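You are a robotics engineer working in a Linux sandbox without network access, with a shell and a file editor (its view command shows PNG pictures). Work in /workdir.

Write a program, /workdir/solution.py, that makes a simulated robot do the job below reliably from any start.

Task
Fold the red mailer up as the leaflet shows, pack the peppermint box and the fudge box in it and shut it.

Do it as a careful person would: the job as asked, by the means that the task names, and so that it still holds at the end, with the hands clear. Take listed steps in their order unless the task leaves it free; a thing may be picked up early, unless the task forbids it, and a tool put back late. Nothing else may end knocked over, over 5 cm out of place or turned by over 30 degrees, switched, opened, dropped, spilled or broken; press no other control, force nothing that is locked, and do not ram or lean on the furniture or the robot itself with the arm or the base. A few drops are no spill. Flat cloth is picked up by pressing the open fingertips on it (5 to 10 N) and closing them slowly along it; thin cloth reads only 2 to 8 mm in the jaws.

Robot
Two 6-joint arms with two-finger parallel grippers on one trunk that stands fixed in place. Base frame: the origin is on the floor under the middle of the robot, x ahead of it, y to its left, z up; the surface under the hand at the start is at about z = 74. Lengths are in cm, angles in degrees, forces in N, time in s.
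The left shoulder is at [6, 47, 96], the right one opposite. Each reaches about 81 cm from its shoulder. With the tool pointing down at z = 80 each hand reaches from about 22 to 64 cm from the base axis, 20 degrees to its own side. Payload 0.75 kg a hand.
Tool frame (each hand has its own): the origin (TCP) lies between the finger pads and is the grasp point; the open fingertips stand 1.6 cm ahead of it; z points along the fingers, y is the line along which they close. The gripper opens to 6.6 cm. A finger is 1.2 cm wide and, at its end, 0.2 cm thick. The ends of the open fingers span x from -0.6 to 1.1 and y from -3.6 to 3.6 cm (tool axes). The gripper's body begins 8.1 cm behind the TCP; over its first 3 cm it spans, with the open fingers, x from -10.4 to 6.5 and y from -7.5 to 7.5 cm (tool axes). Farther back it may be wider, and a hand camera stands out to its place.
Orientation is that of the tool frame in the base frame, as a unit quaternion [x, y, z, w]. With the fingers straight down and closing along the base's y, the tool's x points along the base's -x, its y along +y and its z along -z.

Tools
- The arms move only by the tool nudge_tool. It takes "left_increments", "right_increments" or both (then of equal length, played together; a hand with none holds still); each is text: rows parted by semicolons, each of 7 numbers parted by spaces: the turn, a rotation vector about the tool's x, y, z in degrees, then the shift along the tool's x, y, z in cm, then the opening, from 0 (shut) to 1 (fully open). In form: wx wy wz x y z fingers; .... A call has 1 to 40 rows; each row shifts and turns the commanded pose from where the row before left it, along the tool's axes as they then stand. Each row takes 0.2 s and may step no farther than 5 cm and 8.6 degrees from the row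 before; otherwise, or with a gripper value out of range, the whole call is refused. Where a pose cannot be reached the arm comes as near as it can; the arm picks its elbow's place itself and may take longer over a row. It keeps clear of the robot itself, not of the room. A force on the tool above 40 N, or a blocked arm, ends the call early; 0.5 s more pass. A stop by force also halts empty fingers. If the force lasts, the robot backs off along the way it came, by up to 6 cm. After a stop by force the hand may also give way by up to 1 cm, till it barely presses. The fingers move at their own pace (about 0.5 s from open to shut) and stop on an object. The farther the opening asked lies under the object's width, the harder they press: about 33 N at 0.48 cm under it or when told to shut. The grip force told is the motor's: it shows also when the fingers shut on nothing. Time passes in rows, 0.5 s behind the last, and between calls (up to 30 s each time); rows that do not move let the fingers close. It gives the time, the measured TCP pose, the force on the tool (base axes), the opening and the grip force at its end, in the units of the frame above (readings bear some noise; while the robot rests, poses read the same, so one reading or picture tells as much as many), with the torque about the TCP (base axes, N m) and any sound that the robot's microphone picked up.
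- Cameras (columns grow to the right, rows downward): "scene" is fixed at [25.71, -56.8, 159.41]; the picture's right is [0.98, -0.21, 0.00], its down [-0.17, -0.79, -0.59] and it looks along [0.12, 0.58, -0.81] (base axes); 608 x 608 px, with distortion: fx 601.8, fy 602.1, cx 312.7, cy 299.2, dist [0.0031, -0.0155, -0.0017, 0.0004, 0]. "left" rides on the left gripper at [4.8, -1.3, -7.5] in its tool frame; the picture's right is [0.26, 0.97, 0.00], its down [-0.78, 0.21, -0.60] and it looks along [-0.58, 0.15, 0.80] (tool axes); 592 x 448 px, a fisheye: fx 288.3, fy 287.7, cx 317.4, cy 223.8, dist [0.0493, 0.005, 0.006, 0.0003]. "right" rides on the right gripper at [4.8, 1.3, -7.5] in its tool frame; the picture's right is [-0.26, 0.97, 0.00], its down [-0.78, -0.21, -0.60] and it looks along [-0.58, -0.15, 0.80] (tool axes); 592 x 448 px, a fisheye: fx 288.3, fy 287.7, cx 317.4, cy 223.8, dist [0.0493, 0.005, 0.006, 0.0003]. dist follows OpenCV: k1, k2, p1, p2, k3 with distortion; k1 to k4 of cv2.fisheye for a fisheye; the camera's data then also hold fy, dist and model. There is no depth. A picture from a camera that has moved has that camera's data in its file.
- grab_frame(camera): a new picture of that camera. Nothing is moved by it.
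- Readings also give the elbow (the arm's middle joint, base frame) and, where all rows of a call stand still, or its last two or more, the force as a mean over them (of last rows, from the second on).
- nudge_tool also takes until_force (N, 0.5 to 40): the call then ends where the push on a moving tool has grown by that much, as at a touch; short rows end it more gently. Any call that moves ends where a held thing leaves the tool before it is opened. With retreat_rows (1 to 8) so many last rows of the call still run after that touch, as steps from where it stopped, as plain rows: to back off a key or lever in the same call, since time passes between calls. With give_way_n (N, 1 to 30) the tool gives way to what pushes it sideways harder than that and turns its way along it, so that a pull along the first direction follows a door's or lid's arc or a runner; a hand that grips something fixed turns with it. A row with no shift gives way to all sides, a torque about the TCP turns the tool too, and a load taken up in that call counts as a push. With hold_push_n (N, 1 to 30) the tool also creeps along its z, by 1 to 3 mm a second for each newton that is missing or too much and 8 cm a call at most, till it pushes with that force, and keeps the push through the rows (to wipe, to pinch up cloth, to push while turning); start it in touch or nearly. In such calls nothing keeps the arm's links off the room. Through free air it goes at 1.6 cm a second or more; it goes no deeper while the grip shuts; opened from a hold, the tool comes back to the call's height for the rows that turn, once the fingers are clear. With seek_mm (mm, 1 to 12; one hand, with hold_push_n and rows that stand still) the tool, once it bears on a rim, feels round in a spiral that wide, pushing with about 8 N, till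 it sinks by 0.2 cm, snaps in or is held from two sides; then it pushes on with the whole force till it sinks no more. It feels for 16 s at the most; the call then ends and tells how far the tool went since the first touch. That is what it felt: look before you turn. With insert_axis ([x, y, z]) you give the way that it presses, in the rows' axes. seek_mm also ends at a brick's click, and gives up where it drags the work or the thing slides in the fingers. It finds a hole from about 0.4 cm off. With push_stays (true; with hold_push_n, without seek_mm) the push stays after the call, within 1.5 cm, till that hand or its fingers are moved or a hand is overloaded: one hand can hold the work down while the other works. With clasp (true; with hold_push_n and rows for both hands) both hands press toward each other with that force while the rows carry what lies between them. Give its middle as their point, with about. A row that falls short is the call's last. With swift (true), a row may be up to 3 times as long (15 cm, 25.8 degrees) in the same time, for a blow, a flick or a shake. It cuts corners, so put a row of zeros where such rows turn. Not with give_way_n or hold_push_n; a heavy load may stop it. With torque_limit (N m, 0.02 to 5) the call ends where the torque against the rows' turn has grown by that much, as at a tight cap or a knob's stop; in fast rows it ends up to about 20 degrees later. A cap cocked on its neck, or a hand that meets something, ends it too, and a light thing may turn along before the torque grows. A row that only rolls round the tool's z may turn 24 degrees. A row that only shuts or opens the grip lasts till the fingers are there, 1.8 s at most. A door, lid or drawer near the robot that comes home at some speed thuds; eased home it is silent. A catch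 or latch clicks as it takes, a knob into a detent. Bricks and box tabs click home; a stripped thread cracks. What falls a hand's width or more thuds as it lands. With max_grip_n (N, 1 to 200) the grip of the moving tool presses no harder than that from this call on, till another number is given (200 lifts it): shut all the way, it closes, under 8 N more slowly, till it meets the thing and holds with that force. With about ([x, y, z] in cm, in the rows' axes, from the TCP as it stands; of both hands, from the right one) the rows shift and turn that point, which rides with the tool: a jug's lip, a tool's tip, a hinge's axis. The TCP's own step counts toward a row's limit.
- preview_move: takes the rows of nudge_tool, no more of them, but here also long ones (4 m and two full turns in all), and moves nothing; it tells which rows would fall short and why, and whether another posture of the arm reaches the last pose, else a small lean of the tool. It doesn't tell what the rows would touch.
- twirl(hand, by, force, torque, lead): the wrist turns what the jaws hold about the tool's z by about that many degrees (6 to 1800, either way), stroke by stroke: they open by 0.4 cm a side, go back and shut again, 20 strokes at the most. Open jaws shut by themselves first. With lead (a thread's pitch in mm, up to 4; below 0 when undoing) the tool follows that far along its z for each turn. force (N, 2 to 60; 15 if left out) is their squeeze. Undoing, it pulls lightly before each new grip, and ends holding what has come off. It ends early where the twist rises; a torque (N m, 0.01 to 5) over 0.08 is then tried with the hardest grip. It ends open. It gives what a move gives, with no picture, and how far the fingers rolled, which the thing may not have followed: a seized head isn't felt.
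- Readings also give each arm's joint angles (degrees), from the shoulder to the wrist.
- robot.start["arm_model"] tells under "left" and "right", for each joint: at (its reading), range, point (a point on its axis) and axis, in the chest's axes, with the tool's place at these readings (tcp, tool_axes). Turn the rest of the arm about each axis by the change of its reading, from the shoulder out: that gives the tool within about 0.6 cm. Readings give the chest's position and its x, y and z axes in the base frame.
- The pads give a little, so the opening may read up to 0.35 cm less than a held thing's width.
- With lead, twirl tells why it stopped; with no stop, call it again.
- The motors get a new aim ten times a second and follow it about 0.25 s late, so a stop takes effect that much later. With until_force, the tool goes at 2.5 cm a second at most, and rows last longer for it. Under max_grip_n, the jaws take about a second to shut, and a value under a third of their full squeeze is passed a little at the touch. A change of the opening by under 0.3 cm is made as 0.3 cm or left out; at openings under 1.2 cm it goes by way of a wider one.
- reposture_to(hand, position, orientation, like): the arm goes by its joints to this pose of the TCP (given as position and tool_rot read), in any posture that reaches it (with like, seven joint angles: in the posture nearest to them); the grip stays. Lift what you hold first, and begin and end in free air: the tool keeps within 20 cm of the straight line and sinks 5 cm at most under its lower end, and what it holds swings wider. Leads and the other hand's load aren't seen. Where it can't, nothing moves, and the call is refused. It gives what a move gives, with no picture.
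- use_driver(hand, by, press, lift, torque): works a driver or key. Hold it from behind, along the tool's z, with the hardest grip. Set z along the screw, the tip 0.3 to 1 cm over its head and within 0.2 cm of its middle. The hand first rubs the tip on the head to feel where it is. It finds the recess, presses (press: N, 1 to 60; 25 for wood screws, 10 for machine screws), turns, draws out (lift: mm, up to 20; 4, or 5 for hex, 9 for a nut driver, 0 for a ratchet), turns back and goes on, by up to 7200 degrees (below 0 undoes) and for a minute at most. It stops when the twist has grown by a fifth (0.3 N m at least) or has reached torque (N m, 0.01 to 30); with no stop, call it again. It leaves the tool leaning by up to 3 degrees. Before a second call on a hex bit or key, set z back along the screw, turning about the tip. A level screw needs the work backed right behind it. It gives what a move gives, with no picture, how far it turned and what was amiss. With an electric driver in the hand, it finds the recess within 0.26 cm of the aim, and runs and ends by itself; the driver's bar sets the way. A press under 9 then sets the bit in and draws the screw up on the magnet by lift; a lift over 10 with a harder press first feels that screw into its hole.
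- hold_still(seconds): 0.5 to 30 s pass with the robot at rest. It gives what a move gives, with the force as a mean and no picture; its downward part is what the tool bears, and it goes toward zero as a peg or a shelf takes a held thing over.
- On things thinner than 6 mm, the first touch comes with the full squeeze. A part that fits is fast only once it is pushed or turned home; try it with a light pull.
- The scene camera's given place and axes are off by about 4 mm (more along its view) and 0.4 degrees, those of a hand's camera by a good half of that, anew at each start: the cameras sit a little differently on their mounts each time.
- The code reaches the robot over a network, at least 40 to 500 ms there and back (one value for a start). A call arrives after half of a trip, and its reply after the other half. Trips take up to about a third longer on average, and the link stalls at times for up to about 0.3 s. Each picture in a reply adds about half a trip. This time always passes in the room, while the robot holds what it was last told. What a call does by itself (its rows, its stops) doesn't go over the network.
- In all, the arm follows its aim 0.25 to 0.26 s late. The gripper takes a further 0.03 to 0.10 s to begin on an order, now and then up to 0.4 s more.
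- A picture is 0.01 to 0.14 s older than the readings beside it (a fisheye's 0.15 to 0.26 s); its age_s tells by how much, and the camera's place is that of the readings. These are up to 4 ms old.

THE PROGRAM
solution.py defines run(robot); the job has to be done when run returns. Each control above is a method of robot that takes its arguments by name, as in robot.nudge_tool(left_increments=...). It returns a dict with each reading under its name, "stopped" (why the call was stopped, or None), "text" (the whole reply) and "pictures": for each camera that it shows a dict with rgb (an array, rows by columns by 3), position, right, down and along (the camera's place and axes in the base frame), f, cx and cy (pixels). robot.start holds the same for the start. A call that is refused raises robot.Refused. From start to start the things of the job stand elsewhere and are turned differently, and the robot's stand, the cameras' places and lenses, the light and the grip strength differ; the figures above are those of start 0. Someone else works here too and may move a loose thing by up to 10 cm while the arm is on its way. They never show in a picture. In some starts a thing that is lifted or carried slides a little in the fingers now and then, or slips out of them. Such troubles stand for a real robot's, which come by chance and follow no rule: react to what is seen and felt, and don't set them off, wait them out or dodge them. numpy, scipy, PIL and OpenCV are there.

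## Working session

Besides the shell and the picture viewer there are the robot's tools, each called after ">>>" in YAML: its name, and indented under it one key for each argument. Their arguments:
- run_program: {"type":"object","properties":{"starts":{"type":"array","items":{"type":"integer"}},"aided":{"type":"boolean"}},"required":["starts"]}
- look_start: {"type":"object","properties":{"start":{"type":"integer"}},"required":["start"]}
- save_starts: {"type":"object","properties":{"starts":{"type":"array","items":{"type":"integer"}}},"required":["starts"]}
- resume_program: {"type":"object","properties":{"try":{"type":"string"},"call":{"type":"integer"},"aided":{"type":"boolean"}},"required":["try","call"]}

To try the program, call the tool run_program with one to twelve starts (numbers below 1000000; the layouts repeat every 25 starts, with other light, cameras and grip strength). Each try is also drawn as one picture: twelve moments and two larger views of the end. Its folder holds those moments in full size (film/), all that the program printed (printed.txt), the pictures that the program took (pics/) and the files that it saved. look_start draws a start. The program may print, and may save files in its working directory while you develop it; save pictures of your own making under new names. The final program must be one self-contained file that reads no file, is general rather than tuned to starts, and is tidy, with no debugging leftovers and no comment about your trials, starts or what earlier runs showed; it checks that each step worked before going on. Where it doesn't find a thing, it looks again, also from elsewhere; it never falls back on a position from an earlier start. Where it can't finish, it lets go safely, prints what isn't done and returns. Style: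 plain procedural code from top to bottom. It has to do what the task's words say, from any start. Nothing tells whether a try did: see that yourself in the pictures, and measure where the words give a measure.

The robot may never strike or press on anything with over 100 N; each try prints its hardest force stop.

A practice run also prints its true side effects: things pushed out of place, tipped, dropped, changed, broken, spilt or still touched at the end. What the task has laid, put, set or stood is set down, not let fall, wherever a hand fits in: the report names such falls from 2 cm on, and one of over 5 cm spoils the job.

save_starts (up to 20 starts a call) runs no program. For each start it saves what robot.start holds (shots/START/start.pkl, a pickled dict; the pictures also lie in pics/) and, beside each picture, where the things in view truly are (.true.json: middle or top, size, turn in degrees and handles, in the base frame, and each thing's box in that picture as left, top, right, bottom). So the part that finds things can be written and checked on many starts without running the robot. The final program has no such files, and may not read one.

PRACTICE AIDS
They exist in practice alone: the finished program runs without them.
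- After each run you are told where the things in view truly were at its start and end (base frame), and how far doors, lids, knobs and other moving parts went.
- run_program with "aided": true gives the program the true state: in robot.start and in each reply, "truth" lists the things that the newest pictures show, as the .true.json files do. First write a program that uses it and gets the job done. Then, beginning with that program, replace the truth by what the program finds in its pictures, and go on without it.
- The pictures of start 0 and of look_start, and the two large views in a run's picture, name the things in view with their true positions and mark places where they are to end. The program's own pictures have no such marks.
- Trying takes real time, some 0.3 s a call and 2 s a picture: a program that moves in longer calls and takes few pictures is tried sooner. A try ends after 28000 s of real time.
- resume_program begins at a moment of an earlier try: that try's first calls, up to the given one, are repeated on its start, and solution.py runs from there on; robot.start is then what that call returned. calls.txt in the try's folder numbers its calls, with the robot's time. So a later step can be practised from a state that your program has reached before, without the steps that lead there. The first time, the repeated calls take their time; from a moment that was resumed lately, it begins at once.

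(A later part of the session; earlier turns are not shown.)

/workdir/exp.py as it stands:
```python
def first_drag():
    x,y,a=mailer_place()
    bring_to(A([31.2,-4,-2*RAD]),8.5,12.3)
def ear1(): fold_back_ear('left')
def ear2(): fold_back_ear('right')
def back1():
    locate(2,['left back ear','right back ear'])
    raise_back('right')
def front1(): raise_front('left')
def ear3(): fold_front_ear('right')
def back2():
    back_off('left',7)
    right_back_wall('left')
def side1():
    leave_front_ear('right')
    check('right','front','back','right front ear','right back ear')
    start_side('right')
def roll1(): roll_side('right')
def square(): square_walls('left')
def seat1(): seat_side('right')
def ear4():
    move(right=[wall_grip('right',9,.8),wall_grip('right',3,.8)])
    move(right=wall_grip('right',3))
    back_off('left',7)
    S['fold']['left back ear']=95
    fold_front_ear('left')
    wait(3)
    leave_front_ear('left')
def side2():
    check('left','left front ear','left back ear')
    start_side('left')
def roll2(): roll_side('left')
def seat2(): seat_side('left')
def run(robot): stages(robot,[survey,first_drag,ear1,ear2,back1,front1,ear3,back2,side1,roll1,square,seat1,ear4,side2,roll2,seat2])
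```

```bash
cd /workdir; ls; wc -l src/*.py exp.py off.py
```

```text
exp.py
exp2.py
exp_main.py
fits.pkl
kin.py
lg.sh
mk.sh
off.py
old
pics
poses.pkl
rect.py
runs
shots
solution.py
src
start0
t.png
t.py
t1.py
t2.py
vis.py
   79 src/a_kin.py
  162 src/b_move.py
  283 src/c_see.py
   24 src/d_survey.py
   69 src/dev.py
   58 src/e_hold.py
  318 src/f_fold.py
   34 exp.py
   88 off.py
 1115 total
```

```bash
cd /workdir; cat src/a_kin.py src/b_move.py
```

```text
import cv2
import numpy as np
from scipy.ndimage import map_coordinates
from scipy.spatial.transform import Rotation as Rot

A = np.array
RAD = np.pi / 180
HANDS = ('left', 'right')
SIDE = {'left': 1, 'right': -1}
S = {}


class Trouble(Exception):
    """A step that could not be done."""


# ---------------------------------------------------------------- arm geometry
UPPER, FORE, WRIST, BEND = 30.594, 30.0, 19.95, np.arctan2(6, 30)
TIP, JAW = 1.6, 3.3


def unit(v):
    return A(v, float) / np.linalg.norm(v)


def rx(a):
    return A([[1, 0, 0], [0, np.cos(a), -np.sin(a)], [0, np.sin(a), np.cos(a)]])


def ry(a):
    return A([[np.cos(a), 0, np.sin(a)], [0, 1, 0], [-np.sin(a), 0, np.cos(a)]])


def rz(a):
    return A([[np.cos(a), -np.sin(a), 0], [np.sin(a), np.cos(a), 0], [0, 0, 1]])


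def turn_of(R):
    return Rot.from_matrix(R).as_rotvec()


def turned(w):
    return Rot.from_rotvec(w).as_matrix()


def chain(hand, q):
    """TCP, tool axes, and a point and the axis of each joint."""
    s, shoulder = SIDE[hand], S['shoulder'][hand]
    R1 = rz(-s * q[0])
    elbow = shoulder + UPPER * (R1 @ ry(q[1] + BEND))[:, 2]
    R3 = R1 @ ry(q[1] + q[2])
    wrist = elbow + FORE * R3[:, 2]
    R4 = R3 @ rz(-s * q[3])
    R = R4 @ ry(q[4]) @ rz(-s * q[5])
    points = A([shoulder, shoulder, elbow, wrist, wrist, wrist])
    axes = A([[0, 0, -s], R1[:, 1], R1[:, 1], -s * R3[:, 2], R4[:, 1], -s * R[:, 2]])
    return wrist + WRIST * R[:, 2], R, points, axes


def jacobian(hand, q, point):
    points, axes = chain(hand, q)[2:]
    return np.vstack([np.cross(axes, point - points).T, axes.T])


def joints_for(hand, p, R):
    """Joint angles for a TCP pose, elbow up and wrist bent forward."""
    s = SIDE[hand]
    w = p - WRIST * R[:, 2] - S['shoulder'][hand]
    d = np.linalg.norm(w)
    if d > UPPER + FORE - 0.2:
        raise Trouble('a place is out of reach of the %s hand' % hand)
    swing, slope = np.arctan2(w[1], w[0]), np.arctan2(np.hypot(w[0], w[1]), w[2])
    upper = slope - np.arccos((UPPER ** 2 + d * d - FORE ** 2) / (2 * UPPER * d))
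    fore = slope + np.arccos((FORE ** 2 + d * d - UPPER ** 2) / (2 * FORE * d))
    W = (rz(swing) @ ry(fore)).T @ R
    return A([-s * swing, upper - BEND, fore - upper + BEND, -s * np.arctan2(W[1, 2], W[0, 2]),
              np.arccos(np.clip(W[2, 2], -1, 1)), -s * np.arctan2(W[2, 1], -W[2, 0])])


# ---------------------------------------------------------------- moving
# A stance is (point between the fingertips, tool axes, opening, push) in the mailer's frame:
# origin under the middle of its floor, u toward the lid, v to the left, z up.
STIFFNESS = A([280, 430, 700, 90, 180, 50]) / RAD
LOWEST, HIGHEST = A([-170, -100, 5, -170, 7, -170]) * RAD, A([170, 68, 172, 170, 122, 170]) * RAD
LAG_UP = A([0.2, 0.7, 0.5, 0.2, 0.25, 0.2]) * RAD
LAG_DOWN = A([-0.2, -1.15, -0.55, -0.3, -0.28, -0.15]) * RAD


def read_pose(hand):
    r = S['reading']
    return A(r[hand + '_position'], float), Rot.from_quat(r[hand + '_tool_rot']).as_matrix()


def read_joints(hand):
    return joints_for(hand, *read_pose(hand))


def set_up(robot):
    start = robot.start
    S.update(robot=robot, reading=dict(start), origin=A([0., 0, 74]), axes=np.eye(3), shoulder={}, arm={},
             scene_shift=np.zeros(6), fold=dict.fromkeys(PANELS, 0))
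    for hand in HANDS:
        S['shoulder'][hand] = A(start['arm_model'][hand]['point'][1]) + np.round(start['chest position'], 1)
        S['arm'][hand] = dict(offset=np.zeros(6), mount=np.zeros(6), up=LAG_UP.copy(), down=LAG_DOWN.copy(),
                              opening=1.0)
    take_readings_as_aim()


def take_readings_as_aim():
    for hand in HANDS:
        S['arm'][hand].update(sent=read_pose(hand), aim=read_joints(hand), driven=read_joints(hand), way=np.zeros(6),
                              push=np.zeros(3))


def stance_of(hand, q):
    p, R = chain(hand, q + S['arm'][hand]['offset'])[:2]
    arm = S['arm'][hand]
    return S['axes'].T @ (p + TIP * R[:, 2] - S['origin']), S['axes'].T @ R, arm['opening'], arm['push']


def where(hand):
    return stance_of(hand, read_joints(hand))


def aimed(hand):
    return stance_of(hand, S['arm'][hand]['aim'])


def motor_angles(hand, p, R):
    R = S['axes'] @ R
    q = joints_for(hand, S['origin'] + S['axes'] @ p - TIP * R[:, 2], R) - S['arm'][hand]['offset']
    if np.any(q < LOWEST) or np.any(q > HIGHEST):
        raise Trouble('the %s arm cannot take a posture: %s' % (hand, np.round(q / RAD)))
    return q


def row_to(hand, q, opening, push):
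    """The row that takes the joints to q, led by their friction and by the wanted push."""
    arm = S['arm'][hand]
    p, R = chain(hand, q)[:2]
    bend = jacobian(hand, q, p + TIP * R[:, 2])[:3].T @ (S['axes'] @ push) / STIFFNESS
    arm['way'] = np.clip(arm['way'] + (q + bend - arm['driven']) / (0.06 * RAD), -1, 1)
    lead = arm['down'] + (arm['up'] - arm['down']) * (arm['way'] + 1) / 2
    p, R = chain(hand, q + lead + bend)[:2]
    p0, R0 = arm['sent']
    w, d = turn_of(R0.T @ R), R0.T @ (p - p0)
    w, d = w / max(1, np.linalg.norm(w) / (8.4 * RAD)), d / max(1, np.linalg.norm(d) / 4.9)
    arm.update(sent=(p0 + R0 @ d, R0 @ turned(w)), aim=q, driven=q + bend, opening=opening, push=push)
    return ' '.join('%.4f' % x for x in (*w / RAD, *d, opening))


def send(rows, **options):
    """Plays rows; False if the robot stopped short."""
    count = len(next(iter(rows.values())))
    for first in range(0, count, 40):
        reply = S['robot'].nudge_tool(**{hand + '_increments': ';'.join(rows[hand][first:first + 40])
                                         for hand in rows}, **options)
        S['reading'].update(reply)
        S['clicks'] = S.get('clicks', 0) + (reply.get('heard') or '').count('click')
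        note_call(reply, rows)
        if reply['stopped'] or 'out of reach' in reply['text']:
            note('stop', reply['stopped'], [l for l in reply['text'].split('\n') if 'command' in l or 'reach' in l])
            take_readings_as_aim()
            return False
    return True


def between(hand, a, b, t):
    """Joint angles part of the way from a to b: the wrist turns evenly while the fingertips go straight."""
    point = (1 - t) * stance_of(hand, a)[0] + t * stance_of(hand, b)[0]
    q = a + t * (b - a)
    for _ in range(3):
        tip = stance_of(hand, q)[0]
        q[:3] += np.linalg.solve(jacobian(hand, q, S['origin'] + S['axes'] @ tip)[:3, :3], S['axes'] @ (point - tip))
    return q


def move(step=2.5, squeeze=None, **paths):
    """Takes each named hand through its stances; paths of equal length run in step."""
    paths = {hand: [aimed(hand)] + (path if isinstance(path, list) else [path]) for hand, path in paths.items()}
    angles = {hand: [S['arm'][hand]['aim']] + [motor_angles(hand, *st[:2]) for st in path[1:]]
              for hand, path in paths.items()}
    rows = {hand: [] for hand in paths}
    for leg in range(1, max(len(path) for path in paths.values())):
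        ends = {hand: (min(leg, len(path)) - 1, min(leg, len(path) - 1)) for hand, path in paths.items()}
        n = int(np.ceil(max(max(np.linalg.norm(paths[hand][j][0] - paths[hand][i][0]) / step, 0.5,
                                np.linalg.norm(angles[hand][j] - angles[hand][i]) / (5.5 * RAD))
                            for hand, (i, j) in ends.items()) - 1e-6))
        for hand, (i, j) in ends.items():
            a, b = paths[hand][i], paths[hand][j]
            for t in np.arange(1, n + 1) / n:
                q = between(hand, angles[hand][i], angles[hand][j], t)
                rows[hand].append(row_to(hand, q, a[2] + t * (b[2] - a[2]), a[3] + t * (b[3] - a[3])))
    return send(rows, **({} if squeeze is None else {'max_grip_n': squeeze}))


def settle(*hands, within=0.08, tries=3):
    """In free air: relearns each joint's lag and closes what is left of the way."""
    for attempt in range(tries + 1):
        rows = {}
        for hand in hands:
            arm, q = S['arm'][hand], read_joints(hand)
            miss = arm['aim'] - q
            lag = joints_for(hand, *arm['sent']) - q
            clipped = (lag < LAG_DOWN - 1.2 * RAD) | (lag > LAG_UP + 1.2 * RAD)
            if clipped.any():
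                note('desync', hand, lag / RAD)
                lag = np.where(clipped, np.clip(lag, arm['down'], arm['up']), lag)
                arm['sent'] = chain(hand, q + lag)[:2]
            arm['up'] = np.where(arm['way'] > 0.99, arm['up'] + np.clip(lag - arm['up'], -0.01, 0.01) * 0.8, arm['up'])
            arm['down'] = np.where(arm['way'] < -0.99, arm['down'] + np.clip(lag - arm['down'], -0.01, 0.01) * 0.8,
                                   arm['down'])
            if np.linalg.norm(where(hand)[0] - aimed(hand)[0]) > within and attempt < tries:
                arm['way'] = np.where(np.abs(miss) > 0.04 * RAD, np.sign(miss), arm['way'] * 0.9)
                rows[hand] = [row_to(hand, arm['aim'], arm['opening'], arm['push'])]
        if not rows:
            return
        send(rows)


def tool(z, y):
    """Tool axes with the fingers along z, closing as nearly along y as can be."""
    z = unit(z)
    y = unit(A(y) - z * (A(y) @ z))
    return np.stack([np.cross(y, z), y, z], 1)


def stance(point, R, opening=0.0, finger=0, push=(0, 0, 0)):
    """The stance that has the tip of one finger (+1, -1 along the tool's y; 0: between them) at point."""
    return A(point, float) - finger * JAW * opening * R[:, 1], R, opening, A(push, float)


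def pressing(hand, push):
    """The stance that stays where the hand is and pushes."""
    return (*where(hand)[:3], A(push, float))


def wait(seconds):
    S['reading'].update(S['robot'].hold_still(seconds=seconds))
```

```bash
cd /workdir; cat src/f_fold.py exp.py
```

```text
# ---------------------------------------------------------------- folding
def other(hand):
    return HANDS[1 - HANDS.index(hand)]


def riding(name, st, **changed):
    """A stance given on the flat blank, carried along with a panel."""
    R, t = panel_frames({**S['fold'], **changed})[name]
    return R @ st[0] + t, R @ st[1], st[2], R @ st[3]


def back_off(hand, by, opening=0.8):
    """Opens the fingers and draws them back along their length."""
    move(squeeze=200, **{hand: shifted(aimed(hand), 0, opening=opening)})
    move(step=1.2, **{hand: shifted(aimed(hand), -by * aimed(hand)[1][:, 2])})


def hold_down(hand, u, v, lean):
    st = stance([u, v, CARD + 0.1], leaning(hand, lean, 0, 90))
    move(**{hand: shifted(st, 8 * UP)})
    press_down(8, **{hand: st})


def hold_side(hand):
    """Holds the blank down by a flat side wall, with two spread fingertips so that it cannot turn."""
    st = stance([-0.5, SIDE[hand] * 17.5, CARD + 0.05], leaning(hand, 28, 0, 90), 1)
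    move(**{hand: shifted(st, 8 * UP + [0, SIDE[hand] * 2, 0])})
    press_down(12, **{hand: st})


def lift_edge(hand, u, v, radius, R, angle=48):
    """Lifts a flat panel: one fingertip, set on the table, closes onto the cut edge and carries it up."""
    outward = A([0., SIDE[hand], 0])
    finger = np.sign(R[:, 1] @ outward)
    outside = stance(A([u, 0, 0]) + (v + 0.5) * outward, R, 1, finger)
    for attempt in range(3):
        move(**{hand: [shifted(outside, 8 * UP), shifted(outside, 1.5 * UP)]})
        settle(hand, tries=1)
        move(step=0.3, **{hand: shifted(outside, 0.6 * UP)})
        move(step=0.1, **{hand: shifted(outside, -0.2 * UP)})
        state('down', [hand])
        move(squeeze=15, **{hand: shifted(aimed(hand), 0, opening=0)})
        state('closed', [hand])
        start, opening = where(hand)[0], max(S['reading'][hand + '_width'] / (2 * JAW) - 0.2, 0.1)
        arc = []
        for a in np.linspace(0, angle, 13)[1:] * RAD:
            ray = np.cos(a) * outward + np.sin(a) * UP
            arc.append((start + radius * (ray - outward), R, opening, -8 * ray))
        S['arm'][hand]['opening'] = opening
        move(step=0.16, squeeze=7, **{hand: arc[:7]})
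        state('arc', [hand])
        held = S['reading'][hand + '_width'] > 2 * JAW * opening + 0.3
        if held:
            move(step=0.16, **{hand: arc[7:]})
            state('arc', [hand])
        move(squeeze=200, **{hand: shifted(aimed(hand), 0, opening=1)})
        move(step=1, **{hand: shifted(aimed(hand), (radius / 2) * outward)})
        if held:
            return
    raise Trouble('an edge of the blank would not lift')


def fold_back_ear(hand):
    s, ear = SIDE[hand], hand + ' back ear'
    hold_down(other(hand), 8.3, -s * 3, 22)
    lift_edge(hand, 8.3, 14.87, 5.38, leaning(hand, 7))

    def at(angle, r=3.9, opening=0.6):
        point = on_panel(ear, (8.3, s * (EAR + r), 0), **{ear: angle})
        return stance(point, leaning(hand, np.interp(angle, [50, 130], [45, 25])), opening, s)
    move(**{hand: [at(22, 8), at(7, 7)]})
    move(step=0.6, **{hand: [at(9, 5), at(18, 4.2)]})
    for a, b in ((30, 120), (120, 174)):
        move(step=0.6, **{hand: [at(angle) for angle in np.linspace(a, b, 9)]})
        look('scene'); state('pushed')
    wait(4)
    move(step=0.8, **{hand: [at(angle) for angle in np.linspace(174, 75, 10)]})
    move(**{hand: shifted(aimed(hand), -9 * aimed(hand)[1][:, 2])})
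    lift_off(other(hand), by=12)
    S['fold'][ear] = 90
    look('scene'); state('let go')


def ear_grip(hand, angle, lean):
    """The stance that pinches a folded back ear with the back wall at an angle."""
    ear = hand + ' back ear'
    point = on_panel(ear, (8.7, SIDE[hand] * (EAR + 2.7), CARD / 2), back=angle, floor=0, **{ear: 90})
    return stance(point, ry(-lean * RAD) @ leaning(hand, 0))


def raise_back(hand):
    helper = other(hand)
    hold_down(helper, -4.5, SIDE[helper] * 3, 30)
    first = ear_grip(hand, 0, -30)
    move(**{hand: shifted(first, 5 * UP, opening=0.8)})
    move(step=1.2, **{hand: shifted(first, 0, opening=0.8)})
    move(**{hand: first})
    state('pinched')

    def swing(start, end):
        move(step=0.5, **{hand: [ear_grip(hand, angle, angle - 30) for angle in np.linspace(start, end, 19)]})
    swing(0, 85)
    look('scene'); state('raised')
    wait(15)
    swing(85, 46)
    look('scene'); state('back down')
    lift_off(helper, by=12)
    move(**{helper: shifted(front_approach(helper, 42, 7), 0, opening=1)})
    swing(46, -2)
    views = look(helper)
    tip = max(np.arange(26, 58), key=lambda angle: overlap(views, {**S['fold'], 'floor': angle, 'back': angle}))
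    S['fold'].update({'floor': tip, 'back': tip})
    look('scene'); state('tipped %d' % tip)


def carried(st, place):
    """A stance as it will be when the mailer has been taken to another place."""
    R = S['axes'].T @ rz(place[2])
    return S['axes'].T @ (A([*place[:2], S['origin'][2]]) - S['origin']) + R @ st[0], R @ st[1], st[2], R @ st[3]


def front_grip(hand, tip, angle):
    """The stance that pinches the front wall from its top edge."""
    s = SIDE[hand]
    R = tool([np.cos(4 * RAD), -s * np.sin(4 * RAD), 0], [0, 0, s])
    return riding('front', stance((-9.4, s * 1.4, CARD / 2), R), floor=tip, front=angle)


def front_approach(hand, tip, short):
    """The open hand short of the tipped, unfolded front wall, steep enough to clear the robot's platform."""
    point = on_panel('front', (-9.4 - short, SIDE[hand] * 1.4, CARD / 2), floor=tip, front=0)
    return stance(point, front_grip(hand, 63, 0)[1], 0.75)


def raise_front(hand):
    helper, tip = other(hand), S['fold']['floor']
    move(step=1.2, **{hand: [front_approach(hand, tip, 4), front_approach(hand, tip, 0)]})
    move(**{hand: shifted(aimed(hand), 0, opening=0)})
    look('scene'); state('pinched')
    back_off(helper, 0)
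    move(**{helper: [shifted(aimed(helper), 6 * UP), shifted(aimed(helper), [0, SIDE[helper] * 16, 9])]})
    settle(helper, tries=0)

    def carry(*keys):
        move(step=0.6, **{hand: [carried(front_grip(hand, key[0], key[1]), key[2:])
                                 for a, b in zip(keys, keys[1:]) for key in np.linspace(a, b, 6)[1:]]})
        place_mailer(*keys[-1][2:])
    near, there = (30.5, SIDE[hand] * 5, SIDE[hand] * 8 * RAD), (36, SIDE[hand] * 2, SIDE[hand] * 10 * RAD)
    carry((tip - 4, 67 - tip, *mailer_place()), (25, 58, 32, *near[1:]), (8, 95, *near), (2, 125, *near))
    look('scene'); state('front up')
    carry((2, 125, *near), (1, 147, *near))
    look('scene'); state('pressed')
    wait(30)
    look('scene'); state('pressed')
    carry((1, 147, *near), (2, 105, *near), (2, 100, *there), (0, 88, *there))
    S['fold'].update({'floor': 0, 'front': 88, 'back': 26})
    look('scene'); state('upright')
    point, R = aimed(hand)[:2]
    pad = point - 0.8 * R[:, 2]

    def aside(lean, push):
        turn = rx(-SIDE[hand] * lean * RAD)
        return pad + turn @ (point - pad), turn @ R, 0, -push * UP
    move(squeeze=8, **{hand: [aside(0, 3), aside(26, 3), aside(23, 3)]})
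    move(squeeze=200, **{hand: aside(23, 1)})
    look('scene'); state('aside')


def check(hand, *creases):
    """Refits the mailer's place and the named creases to what one hand sees from where it is."""
    settle(hand, tries=0)
    views = look(hand)
    agree = fit_mailer(views, creases)
    belief('fit %.2f' % agree); state('  ', []); keep('check', views)
    return views


def ear_sweep(hand):
    R = leaning(hand, 30, 0, 90)
    return [stance((u, SIDE[hand] * v, 3), R, 0.75, -SIDE[hand]) for u, v in
            ((-8.6, 12.6), (-6.3, 12.6), (-3.6, 12.2), (-2, 10.2), (-1.9, 8), (-2.6, 6.5))]


def fold_front_ear(hand):
    """One finger of the open gripper sweeps the ear round; closing then clamps it against the wall."""
    s = SIDE[hand]
    move(**{hand: shifted(ear_sweep(hand)[0], [3, s * 4, 10], opening=1)})
    check(hand, 'front', 'back')
    path = ear_sweep(hand)
    move(**{hand: shifted(path[0], [0, s * 2, 4])})
    move(step=1, **{hand: path[0]})
    move(step=0.6, **{hand: path[1:]})
    look('scene'); state('swept')
    move(step=0.4, squeeze=10, **{hand: stance((-5.45, s * 6.5, 3), path[0][1])})
    move(squeeze=200, **{hand: aimed(hand)})
    look('scene'); state('pinched')
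    S['fold'][hand + ' front ear'] = 172


def leave_front_ear(hand):
    path = ear_sweep(hand)
    move(step=0.6, **{hand: path[:2:-1]})
    move(**{hand: shifted(aimed(hand), [0, SIDE[hand] * 5, 10], opening=1)})
    S['fold'][hand + ' front ear'] = 100
    look('scene'); state('let go')


def on_side(hand, outer, bend, reach, u=-0.8):
    """A point on the outer face of an inner wall, for angles of the outer wall and of each of the two top creases."""
    return on_panel(hand + ' inner', (u, SIDE[hand] * (16.8 + reach), 0),
                    **{hand + ' outer': outer, hand + ' top': bend, hand + ' inner': bend})


def start_side(hand, u=-2):
    """Goes under a side wall while the mailer is tipped, and bends the wall up until it stays standing."""
    s = SIDE[hand]

    def at(outer, bend, reach, lean):
        R = ry(-np.interp(outer, [35, 88], [0, 22]) * RAD) @ leaning(hand, lean)
        return stance(on_side(hand, outer, bend, reach, u), R, 0.6, s)
    under = stance([u, s * 22, 0.6], leaning(hand, 45), 0.6, s)
    move(**{hand: [shifted(under, [0, s * 4, 7]), shifted(under, [0, s * 3.5, 0.5])]})
    helper, hinge = other(hand), A([0, -s * SIDE_WALL, 0])
    grip, roll = aimed(helper), rx(s * 5 * RAD)
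    move(step=0.3, **{helper: (hinge + roll @ (grip[0] - hinge) + 0.2 * UP, roll @ grip[1], *grip[2:])})
    settle(hand, tries=1)
    move(step=0.6, **{hand: [shifted(under, [0, s * 2, 0]), under]})
    look('scene'); state('under')
    keys = [(8, 4, 4.6, 45), (20, 5, 4.5, 45), (35, 7, 4.4, 45), (55, 8, 4.4, 40), (75, 9, 4.4, 30), (88, 16, 4.4, 20)]
    move(step=0.6, **{hand: at(*keys[0])})
    move(step=0.3, **{helper: grip})
    look('scene'); state('set down')
    for part in (keys[1:3], keys[3:5], keys[5:]):
        move(step=0.6, **{hand: [at(*key) for key in part]})
        look('scene'); state('pushed')
    wait(3)
    move(step=1, **{hand: [at(*key) for key in keys[:1:-1]]})
    move(**{hand: shifted(aimed(hand), [0, s * 4, 7])})
    S['fold'].update({hand + ' outer': 48, hand + ' top': 5, hand + ' inner': 3})
    look('scene'); state('let go')


def right_back_wall(hand):
    """Pinches a back ear and turns the back wall upright by it."""
    first = ear_grip(hand, S['fold']['back'], max(S['fold']['back'] - 52, -15))
    move(**{hand: shifted(first, -8 * first[1][:, 2], opening=1)})
    check(hand, 'back', hand + ' back ear')
    angle = S['fold']['back']
    first = ear_grip(hand, angle, angle - 52)
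    move(step=1.2, **{hand: [shifted(first, -4 * first[1][:, 2], opening=0.8), shifted(first, 0, opening=0.8)]})
    settle(hand, tries=1)
    move(**{hand: first})
    look('scene'); state('ear pinched')
    move(step=0.5, **{hand: [ear_grip(hand, a, a - 52) for a in np.linspace(angle, 91, 13)]})
    S['fold'].update({'back': 90, hand + ' back ear': 90})
    look('scene'); state('back upright')


def wall_grip(hand, height, opening=0.0):
    """The stance that pinches a double side wall."""
    return stance([-0.3, SIDE[hand] * EAR, height], ry(-30 * RAD) @ leaning(hand, 0), opening)


def roll_side(hand):
    """Rolls the inner wall over the ears with one finger and closes lightly on the double wall."""
    s, R = SIDE[hand], wall_grip(hand, 0)[1]

    def at(outer, bend, reach=4.3):
        return stance(on_side(hand, outer, bend, reach, -0.3), R, 1, -s)
    first = at(42, 3)
    move(**{hand: [shifted(first, [0, s * 2.5, 7]), shifted(first, [0, s * 2.5, 0])]})
    for part in (((60, 7), (75, 9), (88, 12), (90, 25)), ((90, 38), (90, 50), (90, 62), (90, 71))):
        move(step=0.6, **{hand: [at(*key) for key in part]})
        look('scene'); state('rolled')
    move(step=0.3, squeeze=9, **{hand: [wall_grip(hand, 3.5, 0.5), wall_grip(hand, 3.7, 0.25)]})
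    move(**{hand: wall_grip(hand, 3.7, 0.12)})
    S['fold'].update({hand + ' outer': 90, hand + ' top': 70, hand + ' inner': 110, hand + ' front ear': 90,
                      hand + ' back ear': 90})
    look('scene'); state('pinched %.0f %.2f' % (S['reading'][hand + '_grip_force'], S['reading'][hand + '_width']))


def square_walls(hand):
    """While the other hand clamps the first side wall: pushes the front wall upright, then takes the back ear again."""
    s, R = SIDE[hand], leaning(hand, 25, 0, 90)
    back_off(hand, 7)
    S['fold'].update({'front': 83, 'back': 83})
    move(**{hand: stance((-8.5, s * 8, 14), R, 1, -s)})
    check(hand, 'front', 'back')
    before = stance((-8, s * 3.5, 4.5), R, 0.75, -s)
    move(**{hand: before})
    move(step=0.3, **{hand: shifted(before, [2.1, 0, 0])})
    look('scene', hand); state('front pushed')
    move(**{hand: [before, shifted(before, [0, s * 3, 7])]})
    S['fold']['front'] = 90
    right_back_wall(hand)


def seat_side(hand):
    """Strokes the inner wall down so that its tabs enter the slots, then presses on the wall's top till they click."""
    S['clicks'] = 0
    grip = shifted(where(hand), 0)
    move(step=0.1, **{hand: [shifted(grip, -0.3 * UP, push=-12 * UP), shifted(grip, -1.3 * UP, push=-12 * UP)]})
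    look('scene'); state('stroked %d' % S['clicks'])
    move(**{hand: pressing(hand, 0 * UP)})
    top = A([0.3, where(hand)[0][1] - SIDE[hand] * 0.1, 6.75])
    move(squeeze=200, **{hand: shifted(aimed(hand), 0, opening=0.5)})
    move(step=1, **{hand: stance(top + 2 * UP, grip[1], 0.5)})
    look('scene'); state('released')
    move(**{hand: stance(top + 2 * UP, grip[1], 0.04)})
    settle(hand, tries=2)
    move(step=0.15, **{hand: stance(top - 0.1 * UP, grip[1], 0.04)})
    look('scene'); state('on top')
    for push in (8, 14, 20):
        move(step=0.05, **{hand: pressing(hand, -push * UP)})
        look('scene'); state('pressed %d' % S['clicks'])
    lift_off(hand)
    S['fold'].update({hand + ' top': 85, hand + ' inner': 95})
    look('scene'); state('off')
def first_drag():
    x,y,a=mailer_place()
    bring_to(A([31.2,-4,-2*RAD]),8.5,12.3)
def ear1(): fold_back_ear('left')
def ear2(): fold_back_ear('right')
def back1():
    locate(2,['left back ear','right back ear'])
    raise_back('right')
def front1(): raise_front('left')
def ear3(): fold_front_ear('right')
def back2():
    back_off('left',7)
    right_back_wall('left')
def side1():
    leave_front_ear('right')
    check('right','front','back','right front ear','right back ear')
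    start_side('right')
def roll1(): roll_side('right')
def square(): square_walls('left')
def seat1(): seat_side('right')
def ear4():
    move(right=[wall_grip('right',9,.8),wall_grip('right',3,.8)])
    move(right=wall_grip('right',3))
    back_off('left',7)
    S['fold']['left back ear']=95
    fold_front_ear('left')
    wait(3)
    leave_front_ear('left')
def side2():
    check('left','left front ear','left back ear')
    start_side('left')
def roll2(): roll_side('left')
def seat2(): seat_side('left')
def run(robot): stages(robot,[survey,first_drag,ear1,ear2,back1,front1,ear3,back2,side1,roll1,square,seat1,ear4,side2,roll2,seat2])
```

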